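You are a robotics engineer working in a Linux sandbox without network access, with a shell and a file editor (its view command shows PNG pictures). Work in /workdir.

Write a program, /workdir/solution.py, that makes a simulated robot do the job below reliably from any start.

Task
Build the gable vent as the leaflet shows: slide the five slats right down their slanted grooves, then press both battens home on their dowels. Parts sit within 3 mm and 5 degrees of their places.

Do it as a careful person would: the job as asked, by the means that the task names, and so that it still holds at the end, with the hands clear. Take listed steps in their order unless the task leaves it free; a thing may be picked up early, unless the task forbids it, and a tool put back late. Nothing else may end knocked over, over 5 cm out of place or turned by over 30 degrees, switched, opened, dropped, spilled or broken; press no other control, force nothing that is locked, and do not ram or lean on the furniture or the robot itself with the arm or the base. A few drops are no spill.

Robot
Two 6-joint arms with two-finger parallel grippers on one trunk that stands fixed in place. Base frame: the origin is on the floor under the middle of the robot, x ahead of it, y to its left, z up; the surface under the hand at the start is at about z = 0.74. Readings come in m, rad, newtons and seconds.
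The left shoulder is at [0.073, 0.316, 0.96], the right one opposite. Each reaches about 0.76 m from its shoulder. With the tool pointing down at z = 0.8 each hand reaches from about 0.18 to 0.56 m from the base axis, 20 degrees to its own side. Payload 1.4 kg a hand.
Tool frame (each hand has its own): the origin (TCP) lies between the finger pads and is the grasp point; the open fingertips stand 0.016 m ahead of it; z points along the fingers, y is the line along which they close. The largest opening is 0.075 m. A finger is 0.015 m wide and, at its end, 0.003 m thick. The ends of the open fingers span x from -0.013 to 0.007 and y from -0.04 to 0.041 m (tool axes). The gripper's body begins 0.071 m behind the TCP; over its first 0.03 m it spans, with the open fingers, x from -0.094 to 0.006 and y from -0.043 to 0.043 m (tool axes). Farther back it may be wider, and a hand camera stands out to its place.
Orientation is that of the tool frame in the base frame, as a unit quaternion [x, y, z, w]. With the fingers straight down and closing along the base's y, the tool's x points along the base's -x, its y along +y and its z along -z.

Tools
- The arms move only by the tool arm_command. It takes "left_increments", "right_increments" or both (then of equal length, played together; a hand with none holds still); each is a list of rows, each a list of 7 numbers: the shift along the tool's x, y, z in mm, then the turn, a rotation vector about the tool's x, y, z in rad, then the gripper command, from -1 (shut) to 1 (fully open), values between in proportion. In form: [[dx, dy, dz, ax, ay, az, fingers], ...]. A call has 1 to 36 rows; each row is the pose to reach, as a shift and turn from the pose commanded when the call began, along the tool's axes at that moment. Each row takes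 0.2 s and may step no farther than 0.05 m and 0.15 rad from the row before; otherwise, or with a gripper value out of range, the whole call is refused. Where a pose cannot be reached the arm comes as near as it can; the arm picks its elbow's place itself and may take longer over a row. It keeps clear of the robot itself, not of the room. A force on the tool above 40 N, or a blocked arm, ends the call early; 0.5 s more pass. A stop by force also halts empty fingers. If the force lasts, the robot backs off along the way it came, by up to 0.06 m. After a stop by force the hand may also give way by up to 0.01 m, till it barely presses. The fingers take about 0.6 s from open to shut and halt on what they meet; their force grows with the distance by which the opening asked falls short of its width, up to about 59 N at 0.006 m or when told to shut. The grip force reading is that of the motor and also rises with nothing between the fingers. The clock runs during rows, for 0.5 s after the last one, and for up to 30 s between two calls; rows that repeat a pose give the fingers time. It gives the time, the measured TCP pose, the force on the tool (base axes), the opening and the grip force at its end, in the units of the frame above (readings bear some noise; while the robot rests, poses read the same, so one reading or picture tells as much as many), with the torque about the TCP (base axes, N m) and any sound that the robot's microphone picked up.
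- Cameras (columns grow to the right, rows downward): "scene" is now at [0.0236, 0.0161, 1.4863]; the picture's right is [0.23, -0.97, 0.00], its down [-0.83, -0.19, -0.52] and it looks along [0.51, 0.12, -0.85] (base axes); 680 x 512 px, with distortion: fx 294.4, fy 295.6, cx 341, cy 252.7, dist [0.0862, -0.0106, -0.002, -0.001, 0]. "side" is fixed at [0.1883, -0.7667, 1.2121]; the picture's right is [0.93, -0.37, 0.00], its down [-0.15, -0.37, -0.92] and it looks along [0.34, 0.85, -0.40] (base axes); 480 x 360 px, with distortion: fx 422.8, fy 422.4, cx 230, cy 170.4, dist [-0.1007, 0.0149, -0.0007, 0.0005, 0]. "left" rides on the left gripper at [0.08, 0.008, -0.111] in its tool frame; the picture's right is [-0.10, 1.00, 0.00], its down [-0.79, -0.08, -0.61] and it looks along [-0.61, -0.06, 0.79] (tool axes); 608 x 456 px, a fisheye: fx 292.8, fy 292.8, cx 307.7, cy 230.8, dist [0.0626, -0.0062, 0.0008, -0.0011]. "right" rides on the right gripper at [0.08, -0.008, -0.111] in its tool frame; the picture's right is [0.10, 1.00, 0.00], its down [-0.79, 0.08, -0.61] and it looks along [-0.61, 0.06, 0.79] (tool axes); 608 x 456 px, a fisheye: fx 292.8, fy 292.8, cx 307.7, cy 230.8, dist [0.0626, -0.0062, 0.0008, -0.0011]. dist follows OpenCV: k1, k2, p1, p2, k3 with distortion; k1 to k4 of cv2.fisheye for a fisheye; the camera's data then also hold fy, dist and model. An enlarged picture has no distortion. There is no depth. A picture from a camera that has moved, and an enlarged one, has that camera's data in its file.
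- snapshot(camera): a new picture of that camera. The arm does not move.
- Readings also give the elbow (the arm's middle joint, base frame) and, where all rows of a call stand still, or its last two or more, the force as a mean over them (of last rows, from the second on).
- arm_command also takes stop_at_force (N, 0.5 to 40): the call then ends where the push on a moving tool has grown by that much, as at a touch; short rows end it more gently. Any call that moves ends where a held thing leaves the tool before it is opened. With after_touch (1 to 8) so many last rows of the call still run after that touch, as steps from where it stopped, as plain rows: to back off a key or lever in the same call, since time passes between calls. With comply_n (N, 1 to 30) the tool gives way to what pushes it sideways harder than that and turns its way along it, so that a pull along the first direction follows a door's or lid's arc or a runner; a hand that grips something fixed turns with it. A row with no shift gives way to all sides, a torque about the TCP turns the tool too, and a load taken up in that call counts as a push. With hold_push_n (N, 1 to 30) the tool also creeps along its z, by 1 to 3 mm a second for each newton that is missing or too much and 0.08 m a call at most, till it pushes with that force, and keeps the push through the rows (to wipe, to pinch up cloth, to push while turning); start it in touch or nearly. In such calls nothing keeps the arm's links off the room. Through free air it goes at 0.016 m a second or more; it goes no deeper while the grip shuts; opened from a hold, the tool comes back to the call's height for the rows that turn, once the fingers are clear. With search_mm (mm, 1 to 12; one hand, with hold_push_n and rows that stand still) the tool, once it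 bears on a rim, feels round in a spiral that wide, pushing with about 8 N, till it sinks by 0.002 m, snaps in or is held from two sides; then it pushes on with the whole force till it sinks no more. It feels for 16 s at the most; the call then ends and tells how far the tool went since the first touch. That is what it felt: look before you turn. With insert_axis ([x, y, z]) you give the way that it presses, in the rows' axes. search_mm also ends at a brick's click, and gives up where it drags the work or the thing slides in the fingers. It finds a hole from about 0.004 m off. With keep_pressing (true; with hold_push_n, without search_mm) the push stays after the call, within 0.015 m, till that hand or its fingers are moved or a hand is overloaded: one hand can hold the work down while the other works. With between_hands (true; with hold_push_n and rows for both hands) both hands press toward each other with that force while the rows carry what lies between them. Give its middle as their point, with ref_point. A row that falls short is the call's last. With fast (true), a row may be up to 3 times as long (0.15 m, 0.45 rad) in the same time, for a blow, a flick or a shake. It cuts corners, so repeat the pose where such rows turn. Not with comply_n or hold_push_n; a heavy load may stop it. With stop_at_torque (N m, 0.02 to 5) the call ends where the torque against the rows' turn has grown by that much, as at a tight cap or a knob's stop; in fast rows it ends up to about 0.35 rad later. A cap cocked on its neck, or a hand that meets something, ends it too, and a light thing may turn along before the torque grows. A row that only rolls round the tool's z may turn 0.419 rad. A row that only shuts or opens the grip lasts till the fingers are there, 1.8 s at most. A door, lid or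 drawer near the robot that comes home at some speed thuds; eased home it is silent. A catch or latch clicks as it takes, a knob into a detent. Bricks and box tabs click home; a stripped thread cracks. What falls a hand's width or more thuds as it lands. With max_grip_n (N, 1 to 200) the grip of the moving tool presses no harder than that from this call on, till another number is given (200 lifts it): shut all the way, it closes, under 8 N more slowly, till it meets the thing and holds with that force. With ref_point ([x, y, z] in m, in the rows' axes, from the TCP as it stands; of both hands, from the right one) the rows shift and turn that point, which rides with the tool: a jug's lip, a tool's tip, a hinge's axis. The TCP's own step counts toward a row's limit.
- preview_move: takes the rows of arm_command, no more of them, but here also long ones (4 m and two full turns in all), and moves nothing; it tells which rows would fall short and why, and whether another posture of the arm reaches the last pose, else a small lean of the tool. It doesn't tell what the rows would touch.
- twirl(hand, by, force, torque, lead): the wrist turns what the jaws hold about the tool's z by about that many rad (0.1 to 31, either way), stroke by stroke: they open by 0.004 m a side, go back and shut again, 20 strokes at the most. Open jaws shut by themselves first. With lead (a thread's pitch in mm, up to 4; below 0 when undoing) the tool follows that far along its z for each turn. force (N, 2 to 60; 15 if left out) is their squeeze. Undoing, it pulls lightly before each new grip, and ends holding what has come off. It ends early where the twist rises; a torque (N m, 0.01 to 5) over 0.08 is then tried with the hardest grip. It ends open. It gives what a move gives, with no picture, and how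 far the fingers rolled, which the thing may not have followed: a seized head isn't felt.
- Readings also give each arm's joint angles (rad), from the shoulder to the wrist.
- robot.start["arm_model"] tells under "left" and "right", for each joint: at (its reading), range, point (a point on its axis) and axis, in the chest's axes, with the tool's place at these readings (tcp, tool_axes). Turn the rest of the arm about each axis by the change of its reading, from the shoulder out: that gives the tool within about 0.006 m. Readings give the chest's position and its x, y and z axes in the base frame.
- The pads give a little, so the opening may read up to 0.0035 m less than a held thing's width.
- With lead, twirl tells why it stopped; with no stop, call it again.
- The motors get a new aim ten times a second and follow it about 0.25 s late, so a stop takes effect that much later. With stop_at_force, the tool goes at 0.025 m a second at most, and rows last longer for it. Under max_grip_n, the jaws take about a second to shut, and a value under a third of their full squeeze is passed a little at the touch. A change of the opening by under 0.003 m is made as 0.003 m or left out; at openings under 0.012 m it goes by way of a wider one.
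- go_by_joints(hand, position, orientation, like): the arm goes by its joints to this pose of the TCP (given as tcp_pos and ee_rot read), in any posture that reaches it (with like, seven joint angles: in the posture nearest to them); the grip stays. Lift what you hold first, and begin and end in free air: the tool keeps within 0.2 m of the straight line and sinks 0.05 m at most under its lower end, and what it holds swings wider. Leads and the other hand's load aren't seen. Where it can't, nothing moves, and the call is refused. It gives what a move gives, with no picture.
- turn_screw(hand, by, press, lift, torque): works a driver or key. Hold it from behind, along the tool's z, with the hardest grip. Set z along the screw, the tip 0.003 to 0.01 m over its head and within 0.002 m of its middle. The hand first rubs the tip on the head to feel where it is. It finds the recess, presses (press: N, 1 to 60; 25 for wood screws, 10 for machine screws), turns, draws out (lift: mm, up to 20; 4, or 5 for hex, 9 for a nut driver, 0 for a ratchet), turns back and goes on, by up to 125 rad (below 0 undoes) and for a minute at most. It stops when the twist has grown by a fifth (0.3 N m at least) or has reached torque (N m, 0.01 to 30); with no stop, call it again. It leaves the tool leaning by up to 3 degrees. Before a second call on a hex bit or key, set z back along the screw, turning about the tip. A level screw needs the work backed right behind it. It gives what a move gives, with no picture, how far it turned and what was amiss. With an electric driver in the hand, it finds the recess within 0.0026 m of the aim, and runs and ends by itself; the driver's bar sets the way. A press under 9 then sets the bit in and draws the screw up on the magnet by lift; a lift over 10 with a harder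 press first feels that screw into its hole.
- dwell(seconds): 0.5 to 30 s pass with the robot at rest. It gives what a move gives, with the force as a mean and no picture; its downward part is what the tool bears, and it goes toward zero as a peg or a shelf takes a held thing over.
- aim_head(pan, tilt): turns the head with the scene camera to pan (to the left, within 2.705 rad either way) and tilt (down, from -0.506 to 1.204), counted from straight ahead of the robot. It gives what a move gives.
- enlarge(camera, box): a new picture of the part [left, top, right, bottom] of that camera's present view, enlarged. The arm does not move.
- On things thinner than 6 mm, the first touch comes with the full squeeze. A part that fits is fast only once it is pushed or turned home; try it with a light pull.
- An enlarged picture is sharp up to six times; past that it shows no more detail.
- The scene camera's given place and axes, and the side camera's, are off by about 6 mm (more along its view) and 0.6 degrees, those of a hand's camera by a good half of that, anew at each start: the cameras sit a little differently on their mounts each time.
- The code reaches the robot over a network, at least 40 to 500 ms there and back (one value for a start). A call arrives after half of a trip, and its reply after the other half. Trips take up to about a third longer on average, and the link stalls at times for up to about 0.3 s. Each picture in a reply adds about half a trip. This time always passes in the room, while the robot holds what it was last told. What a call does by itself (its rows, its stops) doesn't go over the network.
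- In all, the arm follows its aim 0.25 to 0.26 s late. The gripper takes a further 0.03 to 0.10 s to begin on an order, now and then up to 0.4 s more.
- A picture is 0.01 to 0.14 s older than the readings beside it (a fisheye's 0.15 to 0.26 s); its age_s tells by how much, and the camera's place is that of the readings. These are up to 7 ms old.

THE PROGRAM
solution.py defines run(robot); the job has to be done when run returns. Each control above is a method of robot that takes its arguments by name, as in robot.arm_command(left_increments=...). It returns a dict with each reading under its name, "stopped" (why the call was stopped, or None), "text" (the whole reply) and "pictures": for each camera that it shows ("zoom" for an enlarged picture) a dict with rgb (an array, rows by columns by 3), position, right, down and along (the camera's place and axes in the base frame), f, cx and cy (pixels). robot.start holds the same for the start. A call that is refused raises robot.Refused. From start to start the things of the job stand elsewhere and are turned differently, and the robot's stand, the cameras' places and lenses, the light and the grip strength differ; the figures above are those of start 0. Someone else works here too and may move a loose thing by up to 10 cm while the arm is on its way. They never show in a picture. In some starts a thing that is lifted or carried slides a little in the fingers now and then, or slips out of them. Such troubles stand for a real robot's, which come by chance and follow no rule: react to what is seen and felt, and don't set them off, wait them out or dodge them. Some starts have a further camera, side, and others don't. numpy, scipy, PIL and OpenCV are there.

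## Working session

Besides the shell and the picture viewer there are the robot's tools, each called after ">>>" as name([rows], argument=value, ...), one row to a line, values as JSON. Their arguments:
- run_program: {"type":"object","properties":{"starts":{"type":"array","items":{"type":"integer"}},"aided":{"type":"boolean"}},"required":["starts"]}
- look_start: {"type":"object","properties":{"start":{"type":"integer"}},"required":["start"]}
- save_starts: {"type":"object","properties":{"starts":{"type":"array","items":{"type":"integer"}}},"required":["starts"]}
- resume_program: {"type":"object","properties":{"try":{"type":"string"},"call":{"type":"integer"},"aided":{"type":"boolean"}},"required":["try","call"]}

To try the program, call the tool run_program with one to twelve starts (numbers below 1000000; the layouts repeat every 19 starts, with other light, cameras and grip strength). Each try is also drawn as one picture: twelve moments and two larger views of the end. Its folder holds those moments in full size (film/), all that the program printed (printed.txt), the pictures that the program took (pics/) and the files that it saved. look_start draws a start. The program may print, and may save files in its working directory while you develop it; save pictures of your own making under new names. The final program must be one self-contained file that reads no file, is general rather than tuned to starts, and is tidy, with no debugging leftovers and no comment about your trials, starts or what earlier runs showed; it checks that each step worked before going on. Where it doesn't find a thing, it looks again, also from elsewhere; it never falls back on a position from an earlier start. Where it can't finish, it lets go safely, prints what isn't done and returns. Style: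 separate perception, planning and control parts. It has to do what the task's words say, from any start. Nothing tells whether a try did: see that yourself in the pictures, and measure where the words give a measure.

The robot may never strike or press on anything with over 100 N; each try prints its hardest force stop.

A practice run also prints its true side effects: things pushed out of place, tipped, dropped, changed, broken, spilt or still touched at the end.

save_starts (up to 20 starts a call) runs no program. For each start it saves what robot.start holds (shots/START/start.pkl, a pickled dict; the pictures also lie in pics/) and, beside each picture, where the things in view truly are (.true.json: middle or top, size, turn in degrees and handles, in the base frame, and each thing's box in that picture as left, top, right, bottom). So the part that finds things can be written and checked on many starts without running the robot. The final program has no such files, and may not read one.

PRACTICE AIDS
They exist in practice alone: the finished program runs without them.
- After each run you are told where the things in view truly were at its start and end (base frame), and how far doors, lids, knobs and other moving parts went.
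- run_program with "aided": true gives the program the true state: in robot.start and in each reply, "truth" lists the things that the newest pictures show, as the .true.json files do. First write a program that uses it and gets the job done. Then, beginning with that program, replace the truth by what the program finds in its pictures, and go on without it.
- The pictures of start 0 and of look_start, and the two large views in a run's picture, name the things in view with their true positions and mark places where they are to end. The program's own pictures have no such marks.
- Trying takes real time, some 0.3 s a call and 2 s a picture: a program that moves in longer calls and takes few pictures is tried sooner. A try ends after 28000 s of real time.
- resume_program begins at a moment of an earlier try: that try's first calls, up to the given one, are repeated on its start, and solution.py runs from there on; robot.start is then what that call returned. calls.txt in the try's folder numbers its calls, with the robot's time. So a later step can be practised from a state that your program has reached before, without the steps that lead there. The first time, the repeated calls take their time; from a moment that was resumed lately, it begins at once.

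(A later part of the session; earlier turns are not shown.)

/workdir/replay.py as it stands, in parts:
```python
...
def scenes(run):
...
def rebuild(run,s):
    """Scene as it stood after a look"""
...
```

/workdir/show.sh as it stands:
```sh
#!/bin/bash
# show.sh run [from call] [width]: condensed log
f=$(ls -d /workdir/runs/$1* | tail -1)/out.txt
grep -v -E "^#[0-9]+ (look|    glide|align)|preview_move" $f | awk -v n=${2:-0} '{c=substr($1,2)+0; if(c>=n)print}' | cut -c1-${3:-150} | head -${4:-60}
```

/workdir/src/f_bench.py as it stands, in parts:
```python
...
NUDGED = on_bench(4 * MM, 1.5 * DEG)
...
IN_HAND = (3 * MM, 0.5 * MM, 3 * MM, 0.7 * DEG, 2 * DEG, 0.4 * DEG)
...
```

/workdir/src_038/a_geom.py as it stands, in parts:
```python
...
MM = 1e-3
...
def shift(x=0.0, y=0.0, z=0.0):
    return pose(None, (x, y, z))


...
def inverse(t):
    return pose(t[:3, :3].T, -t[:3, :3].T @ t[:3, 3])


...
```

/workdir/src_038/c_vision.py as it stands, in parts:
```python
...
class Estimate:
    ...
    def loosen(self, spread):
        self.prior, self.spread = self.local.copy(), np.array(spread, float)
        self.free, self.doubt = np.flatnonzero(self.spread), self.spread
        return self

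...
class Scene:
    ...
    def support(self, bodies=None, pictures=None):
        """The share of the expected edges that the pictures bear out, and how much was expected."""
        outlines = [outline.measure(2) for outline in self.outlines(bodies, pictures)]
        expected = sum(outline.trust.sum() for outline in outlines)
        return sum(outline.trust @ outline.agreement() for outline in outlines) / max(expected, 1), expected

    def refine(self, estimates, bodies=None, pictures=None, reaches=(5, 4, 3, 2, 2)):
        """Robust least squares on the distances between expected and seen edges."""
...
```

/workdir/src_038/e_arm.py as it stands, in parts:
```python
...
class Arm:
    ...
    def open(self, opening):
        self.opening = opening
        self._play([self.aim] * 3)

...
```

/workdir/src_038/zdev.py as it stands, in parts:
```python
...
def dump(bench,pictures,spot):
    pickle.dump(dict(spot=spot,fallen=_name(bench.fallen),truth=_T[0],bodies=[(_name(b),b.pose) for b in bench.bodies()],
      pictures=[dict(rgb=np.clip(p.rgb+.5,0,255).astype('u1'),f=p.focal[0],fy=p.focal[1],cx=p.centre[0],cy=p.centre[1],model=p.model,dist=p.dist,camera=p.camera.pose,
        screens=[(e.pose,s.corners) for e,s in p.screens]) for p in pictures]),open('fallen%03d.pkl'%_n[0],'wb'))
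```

```bash
cd /workdir; grep -v preview runs/038_start81/out.txt | awk '{c=substr($1,2)+0; if(c>=40 && c<=66)print}' | cut -c1-200; python3 mos.py v/a.png 2 0.7 runs/038_start81/look040.jpg runs/038_start81/look043.jpg runs/038_start81/look045.jpg runs/038_start81/look062.jpg; cat src/zdev.py; cat dev.py
```

```text
#40 look r[-0.6  1.4  0.8  0.1 -0.3 -0.1] frame:0.94(73) rack:0.97(50)
#40 frame frame@(494,-70,804|-80.0)
#40    truth vent frame [0.493, -0.073, 0.779] -80 0
#43 look l[-0.7 -0.1 -1.9  0.6 -0.3 -0. ] rack:0.93(126)
#44     glide l 5 [-2.   1.8 -0.5 -0.  -0.2  0.2] [-0.9 -0.2  0.3] room 0.56
#45 look l[-0.3  0.6 -0.1  0.2  0.   0.1] slat2:0.76(14) rack:0.90(112)
#46     glide l 1 [-0.5  0.6 -0.  -0.2 -0.   0. ] [-0.1  0.2  0.2] room 0.56
#48     glide l 5 [-2.8  9.6 -2.2 -2.1 -0.3  0.6] [ 1.6  0.5 -0.5] room 0.71
#49     glide l 1 [-1.7  8.5 -0.7 -2.1 -0.2  0.2] [ 2.6 -0.2  0.8] room 0.72
#49 SETBACK something is in the way of the left hand
#53     glide l 4 [-0.9  2.4  1.3 -0.2 -0.3 -0. ] [ 0.   0.3 -1.5] room 0.54
#59 survey rack@(494,320,787|-80.6) 0.669 280
#59 find rack@(445,311,787|-81.1) 0.836 [0.84 0.5 0.47 0.68 0.44]
#59 survey batten0@(565,-249,748|9.9) 0.962 49.8
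#59 survey batten1@(581,-356,748|-0.0) 0.958 87.6
#59 survey frame@(494,-70,804|-80.0) 0.946 242
#59 take slat [   0.    0.   31.    0.  170.    0.]
#62 look l[ 0.9  0.7 -1.1  0.1  0.  -0. ] rack:0.75(118) frame:0.89(28)
#63     glide l 5 [-0.4 -1.5 -2.2  0.   0.4 -0.1] [-0.4  0.7  1. ] room 0.38
#64 look l[-0.1  0.2  1.   0.1 -0.2  0. ] slat4:0.79(15) rack:0.85(105) frame:0.87(14)
#65     glide l 1 [-0.1  0.7  1.4 -0.1 -0.2  0. ] [-2.   0.3  0.2] room 0.38

# ---- development only
import pickle,time as _time
_f=open('out.txt','w');_n=[0];_B=[None];_T=[{}]
np.set_printoptions(precision=1,suppress=True,linewidth=200,sign=' ')
def _name(b):
    B=_B[0]
    if b is B.frame: return 'frame'
    if b is B.rack: return 'rack'
    if b in B.slats: return 'slat%d'%B.slats.index(b)
    if b in B.battens: return 'batten%d'%B.battens.index(b)
    return 'est'
def md(v): return np.r_[v[:3]*1000,v[3:]/DEG]
def _fmt(a):
    if isinstance(a,Body): return _name(a)+'@'+_fmt(a.pose)
    if isinstance(a,np.ndarray) and a.shape==(4,4): return '(%.0f,%.0f,%.0f|%.1f)'%(*(a[:3,3]*1000),yaw_of(a)/DEG)
    if isinstance(a,(float,np.floating)): return '%.3g'%a
    if isinstance(a,(list,tuple)): return '['+' '.join(map(_fmt,a))+']'
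    return str(a)
def note(*a): _f.write('#%d '%_n[0]+' '.join(map(_fmt,a))+'\n');_f.flush()
def overlay(scene,pic,S=1.5):
    im=cv2.resize(np.clip(pic.rgb[...,::-1],0,255).astype('u1'),None,fx=S,fy=S,interpolation=cv2.INTER_CUBIC)
    for o in scene.outlines(None,[pic]):
        o.measure(2)
        for p,a in zip(o.pixels,o.agreement()):
            cv2.circle(im,tuple((((p+.5)*S-.5)*16).astype(int)),12,(0,255,0) if a>.5 else (255,0,255),-1,cv2.LINE_AA,4)
    return im
def watch(scene,arms,placed,estimates):
    B=_B[0]
    s=' '.join('%s:%s'%(_name(e),'/'.join('%.2f(%d)'%scene.support(B.riders(e),[p]) for p in scene.pictures)) for e in estimates if B.riders(e))
    note('look',*['%s%s%s'%(a.side[0],'' if a in placed else '?',md(to_vector(inverse(a.hand.prior)@a.pose))) for a in arms],s)
    ims=[overlay(scene,p) for p in scene.pictures];H=min(i.shape[0] for i in ims)
    cv2.imwrite('look%03d.jpg'%_n[0],np.hstack([i[:H] for i in ims]),[cv2.IMWRITE_JPEG_QUALITY,88])
_call=Rig.call
def _logged(self,control,**k):
    r=_call(self,control,**k);_n[0]+=1
    if 'truth' in r: _T[0]=r['truth']
    heard=[l for l in r['text'].split('\n') if 'heard' in l or 'short' in l]
    if control=='preview_move' and not heard: return r
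    if r.get('stopped') or heard: note('  !',control,r.get('stopped'),*heard)
    if 'hold_push_n' in k: note('  press',r['text'].split('time_s')[0][:600].replace('\n',' '),r['right_ft_force'],r['left_ft_force'])
    return r
Rig.call=_logged
_init=Bench.__init__
def _init2(self,rig): _B[0]=self;_init(self,rig)
Bench.__init__=_init2
def truths(*names):
    for t in _T[0]:
        if any(n in t['name'] for n in names): note('   truth',t['name'],str(t['centre']),t['yaw'],t['tilt'])
def seated(k):
    fr=[t for t in _T[0] if t['name']=='vent frame']
    if not fr: return
    F=flat(*fr[0]['centre'][:2],FRAME_TOP,fr[0]['yaw']*DEG)@slat_seat(k)
    c=[(apply(inverse(F),t['centre'])*1000,t['tilt']) for t in _T[0] if t['name']=='cedar slat']
    if c: note('   truth seat',*min(c,key=lambda x:np.linalg.norm(x[0])))
_recover=Job.recover
def _recover2(self,*a,**k):
    r=self.rig.robot;self.rig.robot=None;w=self.bench.wide_view;self.bench.wide_view=None
    class P(pickle._Pickler):
        def persistent_id(s,o): return ('cls',o.__name__) if isinstance(o,type) and o.__name__ in globals() and globals()[o.__name__] is o and o.__module__==Job.__module__ else None
    try: P(open('state%03d.pkl'%_n[0],'wb'),2).dump(self)
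    except Exception as e: note('pickle failed',e)
    self.rig.robot=r;self.bench.wide_view=w
    return _recover(self,*a,**k)
Job.recover=_recover2
_watch=watch
def watch(scene,arms,placed,estimates):
    _watch(scene,arms,placed,estimates)
    B=_B[0]
    with open('scenes.pkl','ab') as f:
        pickle.dump(dict(n=_n[0],cams=[(a.side,p.camera.pose,a.pose,a.reading,a.gap) for a,p in zip(arms,scene.pictures)],
          bodies=[(_name(b),b.pose,None if b.base is None else 'hand' if B.is_held(b) else _name(b.base)) for b in scene.bodies],
          screens=[(e.pose,s.corners) for e,s in scene.pictures[0].screens]),f)
def traced(e):
    if not isinstance(e,Setback):
        import traceback;note('Traceback',''.join(traceback.format_exception(e))[-1500:])
def dump(bench,pictures,spot):
    pickle.dump(dict(spot=spot,fallen=_name(bench.fallen),truth=_T[0],bodies=[(_name(b),b.pose) for b in bench.bodies()],
      pictures=[dict(rgb=np.clip(p.rgb+.5,0,255).astype('u1'),f=p.focal[0],fy=p.focal[1],cx=p.centre[0],cy=p.centre[1],model=p.model,dist=p.dist,camera=p.camera.pose,
        screens=[(e.pose,s.corners) for e,s in p.screens]) for p in pictures]),open('fallen%03d.pkl'%_n[0],'wb'))
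import os,json,pickle,glob,time
os.environ['OMP_NUM_THREADS']='1';os.environ['OPENBLAS_NUM_THREADS']='1'
_src=''.join(open(f).read() for f in sorted(glob.glob('/workdir/src/[a-z]_*.py')))
open('/workdir/lib.py','w').write(_src)
from lib import *
np.set_printoptions(precision=2,suppress=True,linewidth=200)
def truth(s):
    T={}
    for f in glob.glob(f'shots/{s}/pics/*.true.json'):
        for t in json.load(open(f))['things']: T[(t['name'],tuple(t['centre']))]=t
    return [t for k,t in sorted(T.items())]
def tp(t): return flat(*t['centre'],t['yaw']*DEG)
def load(f):
    d=json.load(open(f[:-4]+'.json'));d['rgb']=cv2.imread(f)[...,::-1];return d
def draw(scene,pic,S=2,bodies=None):
    im=cv2.resize(np.clip(pic.rgb[...,::-1],0,255).astype('u1'),None,fx=S,fy=S,interpolation=cv2.INTER_CUBIC)
    for o in scene.outlines(bodies,[pic]):
        o.measure(2)
        for p,a in zip(o.pixels,o.agreement()):
            cv2.circle(im,tuple((((p+.5)*S-.5)*16).astype(int)),int(10*S),(0,255,0) if a>.5 else (255,0,255),-1,cv2.LINE_AA,4)
    return im
def tile(ims,cols,out='v/a.png'):
    H=max(i.shape[0] for i in ims);W=max(i.shape[1] for i in ims);rows=(len(ims)+cols-1)//cols
    M=np.zeros((rows*H,cols*W,3),np.uint8)
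    for k,i in enumerate(ims): M[(k//cols)*H:(k//cols)*H+i.shape[0],(k%cols)*W:(k%cols)*W+i.shape[1]]=i
    cv2.imwrite(out,M)
def mmdeg(v): return np.r_[v[:3]*1000,v[3:]/DEG]
def rpose(r,s): return pose(Rotation.from_quat(r[s+'_ee_rot']).as_matrix(),r[s+'_tcp_pos'])
import lib
lib.dump=lib.note=lambda *a:None;lib.truths=lambda *a:None;lib.watch=lambda *a:None
def state(f):
    class U(pickle._Unpickler):
        def persistent_load(s,p): return getattr(lib,p[1])
        def load_newobj(s):
            args=s.stack.pop();cls=s.stack.pop();s.append(cls.__new__(cls,*args))
    J=U(open(f,'rb')).load();B=J.bench;B.frame.shape=FRAME;B.rack.shape=RACK
    for b in B.slats: b.shape=SLAT
    for b in B.battens: b.shape=BATTEN
    for a in J.rig.arms: a.may_follow=lambda p:True
    return J
def f(a): return '(%.0f,%.0f,%.0f|%.0f)'%(*(a[:3,3]*1000),yaw_of(a)/DEG)
lib.md=mmdeg;lib.seated=lib.traced=lambda *a:None
```

View /workdir/v/a.png

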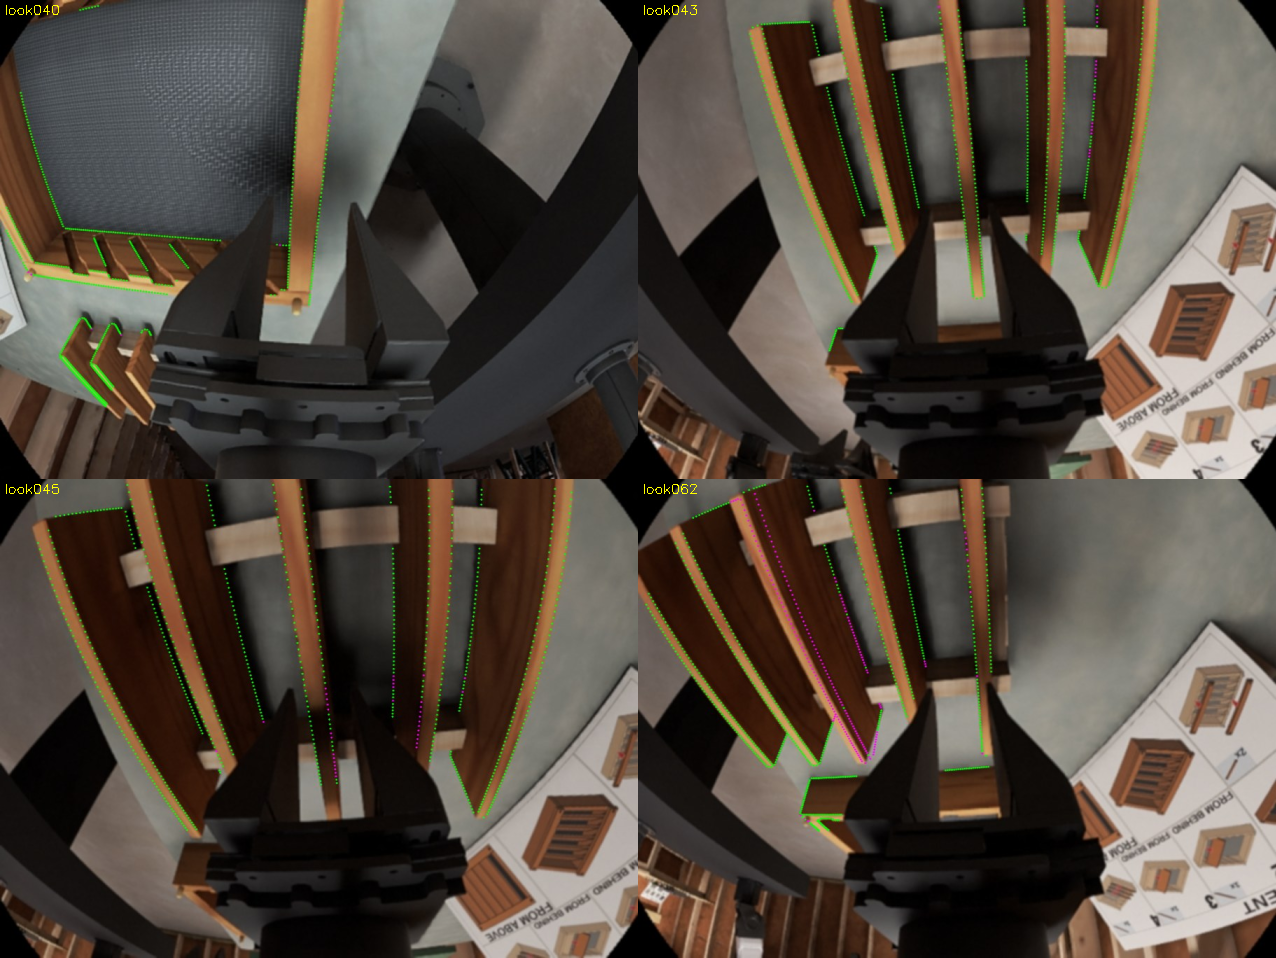

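```bash
cd /workdir; cat src/j_job.py; sed -n 1,75p src/b_parts.py
```

```text
# =============================================================================
# The job
# =============================================================================

class Job:
    """Keeps track of what is left to do and picks the next step from the state of things."""

    PATIENCE = 28   # steps, good or bad, that one part may take
    REMEDIES = {3: 'move the frame', 5: 'take a new hold', 7: 'move the frame'}   # by the number of setbacks in a row

    def __init__(self, robot):
        self.rig = Rig(robot)
        self.bench = Bench(self.rig)
        self.space = Space(self.bench)
        self.planner = Planner(self.space)
        self.skills = Skills(self.rig, self.bench, self.space)
        self.home = []        # the parts that have been seen to sit right
        self.snaps_then = 0   # snaps heard up to the last of them
        self.steps = 0        # steps taken since then
        self.pushed = None    # the part that was last given a push
        self.rack_shift = 0.0
        self.calibrated, self.upset = False, False
        self.trouble, self.remedy = 'no step made headway', None

    def prepare(self):
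        for arm in self.rig.arms:
            arm.travel([arm.calibration.joints(self.space.aside(arm))])
        self.bench.aim_head()
        self.bench.survey()
        self.bench.measure_front()
        note('front', self.bench.front, self.bench.found); truths('frame', 'rack', 'batten')

    def search(self):
        """Looks for what is missing with the hand cameras, from place to place over the bench."""
        bench = self.bench
        for y in (0.1, 0.4, -0.1, -0.4):
            arm = self.rig.left if y > 0 else self.rig.right
            self.skills.look_from(arm, np.array([bench.front + 0.22, y, BENCH_Z]), (-0.6, 0, 1), 0.38)
            pictures = bench.look([arm], learn=False).pictures
            for root in bench.missing():
                bench.seek(root, pictures, also=[] if bench.found else [arm.hand])
            self.skills.step_aside(arm)
            if not bench.missing():
                return
        raise Setback('not all parts are to be found')

    def search_fallen(self):
        """Looks from several sides at the place where a part has fallen, or on later tries near it."""
        bench, (left, right) = self.bench, self.rig.arms
        spot = bench.fallen.pose[:3, 3] + 0.15 * self.space.whims(3) * (1, 1, 0)
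        pictures = [bench.head_picture(spot[:2] - 0.24, spot[:2] + 0.24).freeze()]
        for arm, toward in ((left, (-0.3, 0.8, 1)), (right, (-0.3, -0.8, 1)), (left if spot[1] > 0 else right, (0.2, 0, 1))):
            self.skills.step_aside(self.rig.other(arm))
            if self.skills.look_from(arm, spot, toward, 0.33):
                pictures += [picture.freeze() for picture in bench.look([arm], learn=False).pictures]
        if not bench.find_fallen(pictures, spot):
            raise Setback('a fallen part is not to be found')
        truths('batten' if bench.fallen and bench.fallen.shape is BATTEN else 'slat')

    def calibrate(self):
        """Lets each hand camera see the parts from a few places, which shows how its arm truly stands."""
        bench = self.bench
        for arm, things in ((self.rig.left, [bench.frame, bench.rack]), (self.rig.right, [bench.frame, bench.battens[0]])):
            for thing in things:
                self.skills.look_from(arm, thing.pose[:3, 3], unit(arm.model.base - thing.pose[:3, 3]) * 0.7 + AXES[2], 0.33)
                if not bench.find(thing, bench.look([arm]).pictures, 0.13):
                    raise Setback('a thing is not where it was')
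        self.calibrated = True

    def step(self):
        if self.bench.front is None:
            return self.prepare()
        if self.upset:
            return self.recover()
        if self.bench.missing():
            return self.search_fallen() if self.bench.missing() == [self.bench.fallen] else self.search()
        if not self.calibrated:
            return self.calibrate()
        remedy, self.remedy = self.remedy, None
        free = [arm for arm in self.rig.arms if arm.load is None]
        grooves, stiles = self.bench.empty_grooves(), self.bench.empty_stiles()
        for part in self.bench.fitted():
            if part not in self.home:
                return self.check(part)
        if self.bench.fallen is not None:
            return self.retrieve(self.bench.fallen)
        for arm in self.rig.arms:
            if arm.load is not None and not self.planner.is_ready(arm):
                return self.pass_on(arm)
        if remedy == 'take a new hold' and len(free) < 2:
            return self.park_loads()
        move = self.planner.frame_move(free, grooves, stiles, thrifty=self.rack_shift == 0 and len(free) == 2,
                                       elsewhere=remedy == 'move the frame')
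        if move is not None:
            self.skills.move_frame(*move)
            note('frame', self.bench.frame); truths('frame')
        elif grooves:
            self.fit_slat(grooves[0]) if self.rig.left.load else self.fetch_slat(grooves[0])
        else:
            batten, stile = self.planner.next_batten(stiles)
            self.fit_batten(stile) if self.rig.right.load else self.fetch_batten(batten, stile)

    def retrieve(self, part):
        if self.planner.lies_as_usual(part):
            part.local, self.bench.fallen = level(part.pose, BATTEN_Z), None
        else:
            arm, hold = self.planner.picking_up(part)
            note('pick up', arm.side, md(to_vector(hold)))
            self.skills.pick_up(arm, part, hold, 70 * MM)

    def pass_on(self, giver):
        """Hands a load over, in one or two passes, till the right arm for it has it by its top.
        The top of a part that has fallen is a matter of choice: not the face that the giver covers."""
        part = giver.load
        if face_of(inverse(part.local)) == 0:
            part.local = part.local @ FACES[2]
        self.skills.hand_over(giver, *self.planner.meeting(giver))

    def slide_rack(self, distance):
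        self.rack_shift += self.skills.slide_rack(*self.planner.rack_handle(distance), distance)
        note('rack', distance, self.rack_shift, self.bench.rack); truths('rack')

    def fetch_slat(self, groove):
        """Takes the farthest slat, drawing the rack nearer if need be. The last slat serves to push the rack back."""
        *others, slat = self.bench.racked()
        pull = self.planner.rack_pull(groove) if others else self.rack_shift * (self.rack_shift < -25 * MM)
        if pull:
            return self.slide_rack(-pull)
        hold = cheapest(*self.planner.slat_holds(slat.pose, groove))
        note('take slat', md(to_vector(hold)))
        self.skills.pick_up(self.rig.left, slat, hold, 95 * MM, [(slat, IN_SLOT)])

    def fit_slat(self, groove):
        self.skills.insert_slat(groove, cheapest(EITHER_END, self.planner.slat_fitting(self.bench.frame.pose[None], groove)[0, 0]))

    def fetch_batten(self, batten, stile):
        hold = self.planner.batten_hold(batten, stile)
        note('take batten', md(to_vector(hold)))
        self.skills.pick_up(self.rig.right, batten, hold, 100 * MM)

    def fit_batten(self, stile):
        self.skills.place_batten(stile, cheapest(EITHER_END, self.planner.batten_fitting(self.bench.frame.pose[None], stile)[0, 0]))

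    def check(self, part):
        """Ticks a fitted part off if it is seen to be home, or else gives it a push.
        A batten that goes right down without snapping is upside down, and isn't fast."""
        heights, is_silent = self.skills.heights(part), self.rig.snaps == self.snaps_then
        seated(self.bench.fitted()[part]) if part.shape is SLAT else truths('batten')
        if part.shape is SLAT:
            allowed = 4.0 * MM if part is self.pushed else 2.8 * MM
        else:
            allowed = 1.0 * MM if is_silent else 3.5 * MM
        if part.shape is BATTEN and is_silent and part in self.bench.tumbled and heights.mean() < 3.5 * MM:
            note('upside down')
            self.bench.reject(part)
        elif heights.max() < allowed:
            part.local = self.bench.seat(part)
            self.home.append(part)
            self.snaps_then, self.steps, self.space.setbacks, self.planner.goals = self.rig.snaps, 0, 0, []
        else:
            self.skills.push_home(part, *self.planner.pushing(part, heights))
            self.pushed = part

    def park_loads(self):
        for arm in self.rig.arms:
            if arm.load is not None:
                self.skills.set_down(arm, *self.planner.parking(arm))

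    def stand_clear(self):
        for arm in sorted(self.rig.arms, key=lambda arm: -arm.pose[2, 3]):
            if arm.has_dropped():
                self.bench.lose(arm.load)
            if arm.load is None and arm.opening < arm.gap - 3 * MM:
                arm.open(arm.gap + 18 * MM)
            self.skills.withdraw(arm)
            self.skills.step_aside(arm)

    def recover(self):
        self.stand_clear()
        self.bench.survey()
        self.upset = False

    def tidy_up(self):
        """Leaves nothing in the hands, the rack in its place and the hands clear."""
        self.stand_clear()
        self.park_loads()
        if self.rack_shift < -25 * MM and self.bench.racked():
            self.slide_rack(-self.rack_shift)
        self.stand_clear()

    def attempt(self, action):
        """Returns whether the action worked. If not, the next step is to get the hands clear and take stock."""
        try:
            action()
        except Exception as trouble:
            note('SETBACK', trouble); traced(trouble)
            self.space.setbacks += 1
            self.upset, self.remedy, self.trouble = True, self.REMEDIES.get(self.space.setbacks), trouble
            return False
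        return True

    def left_to_do(self):
        """How many slats and how many battens are not known to be home."""
        return [sum(part not in self.home for part in parts) for parts in (self.bench.slats, self.bench.battens)]

    def do(self):
        while any(self.left_to_do()) and self.steps < self.PATIENCE:
            self.steps += 1
            self.attempt(self.step)
        if any(self.left_to_do()):
            print('Not done: {} of the slats and {} of the battens are not home ({}).'.format(*self.left_to_do(), self.trouble))
        if not any(self.attempt(self.tidy_up) for _ in range(3)):
            print(f'Not done: clearing the hands ({self.trouble}).')


def run(robot):
    Job(robot).do()

# =============================================================================
# The kit's parts and the robot's own shape
# =============================================================================

BENCH_Z = 0.74
# Frame axes: origin in the middle of its top, x along the slats, grooves falling toward +y.
FRAME_SIZE = np.array([254.0, 305.0, 63.5]) * MM
FRAME_TOP = BENCH_Z + FRAME_SIZE[2]
WALL = 19 * MM
GROOVE_DEPTH, GROOVE_PITCH, GROOVES = 7 * MM, 46 * MM, 5
DOWEL_X, DOWEL_Y, DOWEL_HEIGHT, HOLE_RADIUS = 120 * MM, 141.7 * MM, 14.5 * MM, 4.6 * MM
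SLAT_SIZE = np.array([228.0, 9.5, 70.0]) * MM
BATTEN_SIZE = np.array([305.0, 32.0, 16.0]) * MM
BATTEN_Z = BENCH_Z + BATTEN_SIZE[2] / 2
RACK_PITCH, RACK_SLAT_Z = 55 * MM, BENCH_Z + 47 * MM
AXES = np.eye(3)
# A slat or a batten lies along its x. These turns lead from its top to each of its long faces, and end for end.
FACES = turn('x', np.arange(4) * 90 * DEG)
EITHER_END = turn('z', np.array([0, np.pi]))


def slat_seat(groove):
    """A seated slat in the frame's axes: its z points up the groove."""
    return shift(0, -83.9 * MM + groove * GROOVE_PITCH, -29.5 * MM) @ turn('x', 45 * DEG)


def batten_seat(stile):
    return shift(stile * DOWEL_X, 0, BATTEN_SIZE[2] / 2) @ turn('z', 90 * DEG)


def rack_slot(slot):
    return shift(y=(slot - 2) * RACK_PITCH)


def box_corners(low, high):
    return np.array(list(itertools.product(*zip(low, high))))


class Solid:
    """A convex piece of matter, for tests of sight lines and of clearance."""

    def __init__(self, corners):
        self.corners = np.asarray(corners, float)
        planes = np.unique(np.round(ConvexHull(self.corners).equations, 6), axis=0)
        self.normals, self.offsets = planes[:, :3], planes[:, 3]
        self.rim = np.vstack([self.corners, [(a + b) / 2 for a, b in itertools.combinations(self.corners, 2)]])

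    def skin(self, spacing):
        """Points all over the surface."""
        points = []
        for a, b, c in self.corners[ConvexHull(self.corners).simplices]:
            a, b, c = min(itertools.permutations((a, b, c)), key=lambda t: -np.linalg.norm(t[1] - t[2]))
            u, v = np.meshgrid(*(np.linspace(0, 1, int(np.linalg.norm(end - a) / spacing) + 2) for end in (b, c)))
            inside = u + v < 1.001
            points.append(a + np.outer(u[inside], b - a) + np.outer(v[inside], c - a))
        return np.unique(np.round(np.vstack(points), 4), axis=0)

    def distance(self, points):
        """Never more than the true distance; below 0 inside."""
        return (points @ self.normals.T + self.offsets).max(-1)

    def hides(self, eye, points, margin):
        """Whether the solid, grown by margin, stands between the eye and each point."""
        start = self.normals @ eye + self.offsets - margin
        if start.max() < 0:
            return np.zeros(len(points), bool)
        slope = (points - eye) @ self.normals.T
        slope[np.abs(slope) < 1e-12] = 1e-12
        crossing = -start / slope
        enters = np.where(slope < 0, crossing, 0).max(1)
        leaves = np.where(slope > 0, crossing, 1).min(1)
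        return np.maximum(enters, 0) < np.minimum(leaves, 1)
```

```bash
cd /workdir; cat src/e_arm.py; sed -n 38,56p runs/038_start81/calls.txt | cut -c1-200
```

```text
# =============================================================================
# Control: moving the arms
# =============================================================================

FULL_OPENING = 75 * MM
OUT_OF_REACH = 'out of reach'


class Setback(Exception):
    """A step did not work out."""


class Arm:
    """One arm. Its methods take the poses at which the tool is truly to be, not those that it would read."""

    TRAIL = np.array([2.5, 6.0, 1.5, 0.0, 4.0, 2.2]) * 1e-3   # how far friction lets each joint trail its aim
    STIFFNESS = np.array([80.0, 80.0, 80.0, 10.0, 10.0, 10.0])   # N m for each rad that a joint trails its aim
    ROW_SHIFT, ROW_TURN = 30 * MM, 0.1

    def __init__(self, rig, side):
        self.rig, self.side = rig, side
        self.model = ArmModel(side, rig.robot.start)
        self.calibration = Calibration(self.model)
        self.hand, self.lens = Estimate(np.eye(4)), None
        self.correction, self.is_placed = np.eye(4), False
        self.load, self.held_gap = None, 0.0
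        self.read(rig.robot.start)
        self.aim, self.slack, self.opening = self.joints, np.zeros(6), self.gap
        self.free_lead = np.zeros(6)

    def read(self, reply):
        self.reading = pose(Rotation.from_quat(reply[self.side + '_ee_rot']).as_matrix(), reply[self.side + '_tcp_pos'])
        self.joints = self.model.joints(self.reading)
        self.gap = reply[self.side + '_finger_gap']
        self.force = np.array(reply[self.side + '_ft_force'])
        self.hand.local = self.calibration.tool(self.joints) @ self.correction

    @property
    def pose(self):
        return self.hand.pose

    def sighted(self, learn):
        """Takes over the place at which vision has just put the hand."""
        if learn:
            self.calibration.learn(self.joints, self.pose, self.hand.doubt)
        self.correction = inverse(self.calibration.tool(self.joints)) @ self.pose
        self.is_placed = True

    def joints_for(self, tool):
        return self.calibration.joints(tool @ inverse(self.correction))

    def room_at(self, tool):
        return self.calibration.room(self.calibration.joints(tool))

    def solids(self, joints=None):
        """(estimate, solid) pairs of the links and the gripper, as they stand or at other joint angles."""
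        hand = self.hand if joints is None else Estimate(self.calibration.tool(joints))
        links = self.calibration.links(self.joints if joints is None else joints)
        gripper = gripper_solids(round(self.gap, 3))
        return [(Estimate(link), solid) for link, solid in zip(links, LINKS)] + [(hand, solid) for solid in gripper]

    def solids_at(self, tool):
        """(pose, solid) pairs of the links and the gripper at another tool pose."""
        return [(estimate.pose, solid) for estimate, solid in self.solids(self.calibration.joints(tool))]

    def _rows(self, start, aims):
        back, fingers = inverse(self.model.tool(start)), float(np.clip(2 * self.opening / FULL_OPENING - 1, -1, 1))
        rows, last = [], np.zeros(3)
        for aim in aims:
            offset, rotation = np.split(to_vector(back @ self.model.tool(aim)), 2)
            last = min(rotation, rotation - 2 * np.pi * unit(rotation), key=lambda v: np.linalg.norm(v - last))
            rows.append([*(offset / MM).tolist(), *last.tolist(), fingers])
        return {self.side + '_increments': rows}

    def _play(self, aims, **options):
        """Sends joint aims as rows. Returns why they were cut short, if they were."""
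        self.is_placed = False
        for first in range(0, len(aims), 30):
            reply = self.rig.call('arm_command', **self._rows(self.aim, aims[first:first + 30]), **options)
            for aim in aims[first:first + 30]:
                self.slack, self.aim = np.clip(self.slack + aim - self.aim, -self.TRAIL, self.TRAIL), aim
            if reply['stopped'] or OUT_OF_REACH in reply['text']:
                self.aim, self.slack = self.joints, np.zeros(6)
                return reply['stopped'] or OUT_OF_REACH
        return None

    def may_follow(self, path):
        """Whether the robot itself finds every one of these joint readings in reach and clear of its body."""
        some = path[np.unique(np.linspace(0, len(path) - 1, 20).astype(int))]
        return 'fall short' not in self.rig.call('preview_move', **self._rows(self.joints, some))['text']

    @property
    def lead(self):
        """How far the aim lies beyond the joints, to make up for weight and other loads."""
        return self.aim - self.slack - self.joints

    def follow(self, path, pace=1.0, lead=None, may_stop=False):
        """Goes through joint readings, keeping the present lead unless another is given, and comes to rest.
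        Before each stretch it takes up the slack of the joints that turn back."""
        lead, slack, last, corners = self.lead if lead is None else lead, self.slack, self.joints, [self.aim]
        for joints in path:
            share = smoothstep(np.abs(joints - last), 0.5e-3, 2e-3)
            slack = slack + share * (self.TRAIL * np.sign(joints - last) - slack)
            corners += [last + lead + slack, joints + lead + slack]
            last = joints
        fine = np.vstack([np.linspace(a, b, 8, endpoint=False) for a, b in zip(corners, corners[1:])] + [corners[-1]])
        tools = self.model.tool(fine)
        steps = [max(distance / self.ROW_SHIFT, angle / self.ROW_TURN) for distance, angle in map(apart, tools, tools[1:])]
        progress = np.r_[0, np.cumsum(steps)] / pace + np.arange(len(fine)) * 1e-9
        count = int(np.ceil(1.25 * progress[-1]))
        time = np.arange(1, count + 1) / count
        eased = (time - 0.25 * np.sin(2 * np.pi * time) / (2 * np.pi)) * progress[-1]
        aims = np.stack([np.interp(eased, progress, column) for column in fine.T], -1)
        stopped = self._play([*aims, aims[-1], aims[-1]])
        distance, angle = apart(self.reading, self.model.tool(path[-1]))
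        if self.has_dropped():
            raise Setback(f'the {self.side} hand has lost its load')
        if distance > 70 * MM or angle > 20 * DEG:
            self.aim, self.slack = self.joints, np.zeros(6)
            raise Setback(f'the {self.side} arm did not get where it should')
        if stopped and not may_stop and (stopped != OUT_OF_REACH or distance > 10 * MM or angle > 3 * DEG):
            raise Setback(f'the {self.side} arm was stopped: {stopped}')

    def glide(self, *targets, pace=0.4, lead=None):
        """Goes in straight lines through the targets."""
        path = []
        for start, end in zip((self.pose,) + targets, targets):
            distance, angle = apart(start, end)
            count = int(max(distance / (15 * MM), angle / 0.08)) + 1
            path += [self.joints_for(blend(start, end, (i + 1) / count)) for i in range(count)]
        if self.calibration.room(np.array(path)).min() < min(-0.1, self.calibration.room(self.joints) - 0.02):
            raise Setback(f'the {self.side} arm does not reach that far')
        self.follow(path, pace, lead)
        note('    glide', self.side[0], len(path), md(to_vector(inverse(targets[-1]) @ self.pose)), self.force, 'room %.2f' % self.calibration.room(self.joints))

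    def settle(self, target, within=1.2 * MM, tries=4):
        """Corrects until the tool is at the target; a turn counts as the shift that it makes 0.1 m away."""
        last = np.inf
        for _ in range(tries):
            distance, angle = apart(self.pose, target)
            if distance < within and angle * 0.1 < within * 0.6:
                return
            if distance > max(0.85 * last, 8 * MM):
                raise Setback(f'something is in the way of the {self.side} hand')
            last = distance
            self.glide(target)

    def travel(self, path):
        """Goes a long way through free air, slowing down at each corner."""
        self.aim, self.correction = self.joints + self.slack, np.eye(4)
        for corner in path:
            self.follow([corner])
        self.free_lead = self.lead

    def bear(self, force, lead):
        """Leans on what the tool touches with a force, given in the base's axes, on top of that lead."""
        slopes = (self.model.tool(self.joints + 1e-5 * np.eye(6)) - self.model.tool(self.joints))[:, :3, 3] / 1e-5
        self.follow([self.joints], 0.25, lead + slopes @ force / self.STIFFNESS, may_stop=True)

    def press(self, force, lead):
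        self.bear(force, lead)
        note('press', force, self.force, self.gap * 1000)
        self.follow([self.joints], 0.6, lead)

    def has_dropped(self):
        return self.load is not None and self.gap < self.held_gap / 2

    def open(self, opening):
        self.opening = opening
        self._play([self.aim] * 3)

    def close(self, force=200):
        self.opening = 0.0
        self._play([self.aim] * 6, max_grip_n=force)


class Rig:
    """The robot: two arms and its cameras."""

    def __init__(self, robot):
        self.robot, self.snaps = robot, 0
        self.left, self.right = Arm(self, 'left'), Arm(self, 'right')
        self.arms = (self.left, self.right)

    def other(self, arm):
        return self.left if arm is self.right else self.right

    def fitter(self, part):
        """The arm that fits such a part: the one on whose side it lies at first."""
        return self.left if part.shape is SLAT else self.right

    def call(self, control, **arguments):
        try:
            reply = getattr(self.robot, control)(**arguments)
        except self.robot.Refused as refusal:
            raise Setback(f'{control} was refused: {refusal}') from refusal
        self.snaps += any('heard' in line and 'snap' in line for line in reply['text'].splitlines())
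        if 'left_tcp_pos' in reply:
            for arm in self.arms:
                arm.read(reply)
        return reply

    def screens(self):
        return self.left.solids() + self.right.solids()
38 80.6 s arm_command
39 83.4 s arm_command
40 83.5 s snapshot
41 84.4 s preview_move
42 89.0 s arm_command
43 89.1 s snapshot
44 92.6 s arm_command
45 92.7 s snapshot
46 94.8 s arm_command
47 96.8 s arm_command
48 100.2 s arm_command
49 101.6 s arm_command
50 101.8 s preview_move
51 107.2 s arm_command
52 108.6 s arm_command
53 111.2 s arm_command
54 111.4 s preview_move
55 116.0 s arm_command
56 116.1 s enlarge
```

```bash
cd /workdir; grep -n "def rack_pull" -A42 src/h_grips.py; grep -hE "^#[0-9]+ rack " runs/03[3-8]*/out.txt | cut -c1-60 | awk '{print $3,$4}' | tr '\n' ';'; grep -c "in the way" runs/03*/out.txt | grep -v ":0"
```

```text
232:    def rack_pull(self, groove):
233-        """How far the rack should come toward the robot, along its length, for its slats to be within reach."""
234-        costs = {pull: self.slat_holds(place, groove)[1].min() + 0.4 * (pull > 0) + 4 * pull
235-                 for pull, place, allowed in self._pulls(self.bench.frame.pose[None]) if allowed[0]}
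236-        return min(costs, key=costs.get)
237-
238-    def rack_handle(self, distance):
239-        """The slat by which the rack is best slid that far, and the hold on it."""
240-        arm, slid = self.rig.left, self.bench.rack.pose @ shift(y=distance)
241-        options = []
242-        for slat in self.bench.racked():
243-            tools, costs = self.taking(arm, slat.pose, SLAT_HOLDS, SLAT_SLANT)
244-            costs = np.maximum(costs, self.strain(arm, slid @ slat.local @ tools)) + 2 * SLAT_HOLDS[1]
245-            options.append((slat, tools, costs + abs(slat.local[1, 3])))
246-        slat, tools, costs = min(options, key=lambda option: option[2].min())
247-        return slat, cheapest(tools, costs)
248-
249-    def slat_supply(self, frames):
250-        """For each frame pose, the cost of getting at the farthest slat in the rack."""
251-        cost = np.full(len(frames), np.inf)
252-        for _, place, allowed in self._pulls(frames):
253-            taking = (self.taking(self.rig.left, place, SLAT_HOLDS, SLAT_SLANT)[1] + SLAT_HOLDS[1]).min()
254-            cost = np.where(allowed, np.minimum(cost, taking), cost)
255-            if taking == 0:
256-                break
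257-        return cost
258-
259-    def batten_costs(self, frames, stiles):
260-        """What it costs to take a batten and put it on a stile: a list of (batten, stile, cost for each frame pose).
261-        The other batten's cost on the other stile is included."""
262-        arm, costs = self.rig.right, {}
263-        battens = [batten for batten in self.bench.battens if batten.base is not self.bench.frame]
264-        for batten in battens:
265-            taking = None if batten is arm.load else self.batten_taking(batten, frames)[1].min(1)
266-            for stile in stiles:
267-                fitting = self.batten_fitting(frames, stile, fresh=taking is not None).min(2)
268-                costs[batten, stile] = (fitting if taking is None else fitting + taking).min(1)
269-        return [(batten, stile, cost + sum(np.minimum(later, self.LATER) for (b, s), later in costs.items()
270-                                           if b is not batten and s != stile))
271-                for (batten, stile), cost in costs.items() if arm.load in (None, batten)]
272-
273-    def next_batten(self, stiles):
274-        """The batten to fit next, and its stile. Taking the nearer one first makes room for the frame."""
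-0.06 -0.0565;0.0565 -0.00229;-0.07 -0.0665;0.0665 -0.00137;-0.08 -0.0779;0.0779 0.00104;-0.05 -0.0478;0.0478 7.42e-05;-0.06 -0.0599;0.0599 0.00432;-0.11 -0.11;0.11 -0.00181;-0.09 -0.0903;0.0903 0.00178;-0.07 -0.072;0.072 0.000335;-0.06 -0.0587;0.0587 0.00128;-0.13 -0.13;0.13 0.00342;-0.07 -0.0674;0.0674 -0.000428;-0.09 -0.0894;0.0894 -0.00237;-0.09 -0.0862;-0.08 -0.084;0.084 0.00327;-0.09 -0.0918;0.0918 0.00343;-0.11 -0.106;0.106 0.00288;-0.06 -0.058;0.058 0.00362;-0.11 -0.109;0.109 0.00446;-0.09 -0.0915;0.0915 0.000701;-0.06 -0.0572;0.0572 0.000313;-0.06 -0.06;0.06 3.33e-05;-0.12 -0.121;0.121 -0.00206;-0.13 -0.133;0.133 -0.0026;runs/037_start28/out.txt:1
runs/038_start81/out.txt:1
```

```bash
cd /workdir; cat t26.py | head -40; ls runs/038_start78/pics | head -5; ls runs | sed 's/_.*//' | uniq -c | tr '\n' ' '; ./show.sh 037_start28 0 150 900 | grep -B8 -A3 "in the way"; cat ed.py
```

```text
import glob,re,sys,numpy as np,collections
from scipy.spatial.transform import Rotation as R
C=collections.defaultdict(lambda:[0,0,[]])
for d in sorted(glob.glob('runs/0[12]*')+glob.glob('runs/0[3-9]*')):
    try: L=[l for l in open(d+'/out.txt') if 'preview' not in l]
    except: continue
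    for i,l in enumerate(L):
        m=re.match(r'#(\d+) take (batten|slat) \[(.*)\]',l)
        if not m: continue
        v=np.array(m[3].split(),float);M=R.from_rotvec(v[3:],degrees=True).as_matrix();z=M[:,2]
        lean=round(abs(np.degrees(np.arctan2(z[0],-z[2]))));slant=round(abs(np.degrees(np.arcsin(z[1]))))
        heel=np.sign(round(M[2,0],2))
        res='ok'
        for k in L[i+1:]:
            if 'left the tool' in k or 'lost its load' in k: res='slip';break
            if 'INJECTED DROP' in k or 'not where it was' in k or 'in the way' in k: res=None;break
            if 'entered' in k or ' take ' in k: break
        if res:
            c=C[m[2],lean*heel,slant>1];c[0]+=1
            if res=='slip': c[1]+=1;c[2].append(d[5:]+'#'+m[1])
for k in sorted(C): print(k,C[k])
000_left.json
000_left.png
000_right.json
000_right.png
000_scene.json
      1 002       2 003       1 004       1 005       1 006       1 007       1 008       3 011       3 012       1 013       1 014       1 015       1 016       3 017       1 018       1 019       4 020       4 021       1 022       6 023      10 024       4 025       4 026      12 027       6 028      12 029      10 030      12 031       4 032       4 033       3 034       4 035       4 036       5 037      12 038 #89    truth cedar slat [0.323, 0.25, 0.787] -89 0
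#89    truth cedar slat [0.378, 0.25, 0.787] -89 0
#89    truth cedar slat [0.433, 0.25, 0.787] -89 0
#89    truth cedar slat [0.488, 0.251, 0.787] -89 0
#89    truth cedar slat [0.589, 0.253, 0.764] -89 126
#89    truth slat rack [0.433, 0.251, 0.757] -89 0
#89 pick up left [-30.   0.  31.   0. 180.   0.]
#96 shifted
#96 SETBACK something is in the way of the left hand
#105 survey rack@(453,254,787|-90.7) 0.855 232
#105 find rack@(453,254,787|-90.7) 0.854 [0.85 0.49 0.45 0.71 0.69]
#105 survey batten0@(562,-298,748|7.9) 0.956 68.6
def sub(f,a,b):
    f='/workdir/src/'+f;s=open(f).read(); assert s.count(a)==1,(f,a,s.count(a)); open(f,'w').write(s.replace(a,b))
def between(f,a,b,new):
    f='/workdir/src/'+f;s=open(f).read();assert s.count(a)==1,(f,a,s.count(a));i=s.index(a);j=s.index(b,i) if b else len(s);open(f,'w').write(s[:i]+new+s[j:])
```

```bash
cd /workdir; grep -l scenes.pkl t*.py; head -c 1500 $(grep -l scenes.pkl t*.py | tail -1); ls runs/038_start78/pics | sed -n 10,40p | tr '\n' ' '; ls runs/031*/scenes.pkl runs/030*/scenes.pkl 2>/dev/null | wc -l; df -h /workdir | tail -1
```

```text
t27.py
t29.py
t31.py
t34.py
from replay import *
import sys
N=0
for run in sorted(sum([glob.glob('runs/'+a+'*') for a in sys.argv[1:]],[])):
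    F=open(run+'/scenes.pkl','rb');S=[]
    while True:
        try: S.append(pickle.load(F))
        except EOFError: break
    out=[];prev=None
    for s in S:
        cur=None
        for n,p,b in s['bodies']:
            if b=='hand' and n[0]=='b':
                cur=n
                for c in s['cams']:
                    if c[0]=='right':
                        t=inverse(p)@c[2];z=t[:3,2]
                        if cur!=prev: out.append((t[0,3]*1e3,t[2,3]*1e3,np.degrees(np.arctan2(z[0],-z[2]))))
        prev=cur
    print(run[5:],*['(%.0f,%.0f,%.0f)'%o for o in out],end=' ; ')
005_scene.png 006_zoom.json 006_zoom.png 007_zoom.json 007_zoom.png 008_zoom.json 008_zoom.png 009_zoom.json 009_zoom.png 014_left.json 014_left.png 018_left.json 018_left.png 022_right.json 022_right.png 026_right.json 026_right.png 033_right.json 033_right.png 035_right.json 035_right.png 049_right.json 049_right.png 053_left.json 053_left.png 056_left.json 056_left.png 068_left.json 068_left.png 071_left.json 071_left.png 10
/dev/vda        252G  9.7G   72G  12% /
```

```bash
cd /workdir; cat replay.py; ls runs/*/scenes.pkl | sed 's/runs.//;s/_.*//' | uniq -c | tr '\n' ' '
```

```text
from dev import *
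def scenes(run):
    F=open(run+'/scenes.pkl','rb');S=[]
    while True:
        try: S.append(pickle.load(F))
        except EOFError: break
    files=[f for f in sorted(glob.glob(run+'/pics/*.png'),key=lambda f:int(os.path.basename(f).split('_')[0])) if ('left' in f or 'right' in f) and '/000_' not in f]
    for s in S:
        s['files']=[files.pop(0) for c in s['cams']]
        assert all(c[0] in f for c,f in zip(s['cams'],s['files'])),(s['n'],s['files'])
    return S
def rebuild(run,s):
    """Scene as it stood after a look"""
    shapes=dict(frame=FRAME,rack=RACK,slat=SLAT,batten=BATTEN)
    B={n:Body(shapes[n.rstrip('01234')],p) for n,p,_ in s['bodies']}
    screens=[(Estimate(p),Solid(c)) for p,c in s['screens']]
    pics=[]
    for i,(side,cam,*_) in enumerate(s['cams']):
        pics.append(Picture(load(s['files'][i]),Estimate(cam),screens))
    return Scene(pics,list(B.values())),B
      4 021       6 023      10 024       4 025       4 026      12 027       6 028      12 029      10 030       4 032       4 033       3 034       4 035       4 036       5 037      12 038 
```

```bash
cd /workdir; cat > t40.py <<'E'
from replay import *
import sys,random
random.seed(0)
OFF=np.arange(-120,121,4)
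R=[]
for run in sorted(glob.glob('runs/038*'))[int(sys.argv[1])::2]:
    S=scenes(run);todo=[]
    for k,s in enumerate(S):
        hand={c[0]:c[2] for c in s['cams']}
        for n,p,b in s['bodies']:
            if b=='hand' and n!='frame' and len(hand)==2: todo.append(('held '+n[:4],s,n))
            elif len(hand)==1 and b is None and n[0]=='b' and 'right' in hand and np.linalg.norm(hand['right'][:2,3]-p[:2,3])<.06 and hand['right'][2,3]<.9: todo.append(('loose',s,n))
            elif len(hand)==1 and n=='rack' and 'left' in hand and np.linalg.norm(hand['left'][:2,3]-p[:2,3])<.15 and hand['left'][2,3]<.92 and any(b=='rack' for _,_,b in s['bodies']): todo.append(('rack',s,n))
    for kind in ('held slat','held batt','loose','rack'):
        some=[t for t in todo if t[0]==kind];random.shuffle(some)
        for _,s,n in some[:6]:
            sc,B=rebuild(run,s);e=B[n];riders=[e]
            if n=='rack':
                riders=[B[m] for m,_,b in s['bodies'] if b=='rack']
                for r in riders: r.local=inverse(e.pose)@r.local;r.base=e
            start=e.local;C=[];t0=time.process_time()
            for o in OFF:
                e.local=start@shift(o*MM)
                sc.refine([e.loosen(IN_HAND if kind[0]=='h' else NUDGED)],riders,reaches=(3,2))
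                C.append(sc.support(riders))
            R.append((kind,run,s['n'],np.array(C),time.process_time()-t0))
pickle.dump(R,open('t40_%s.pkl'%sys.argv[1],'wb'))
E
(timeout 560 python3 t40.py 0 & timeout 560 python3 t40.py 1; wait); ls -la t40_*.pkl
```

```text
-rw-r--r-- 1 agent agent 137431 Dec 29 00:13 t40_0.pkl
-rw-r--r-- 1 agent agent 134332 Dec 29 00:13 t40_1.pkl
```

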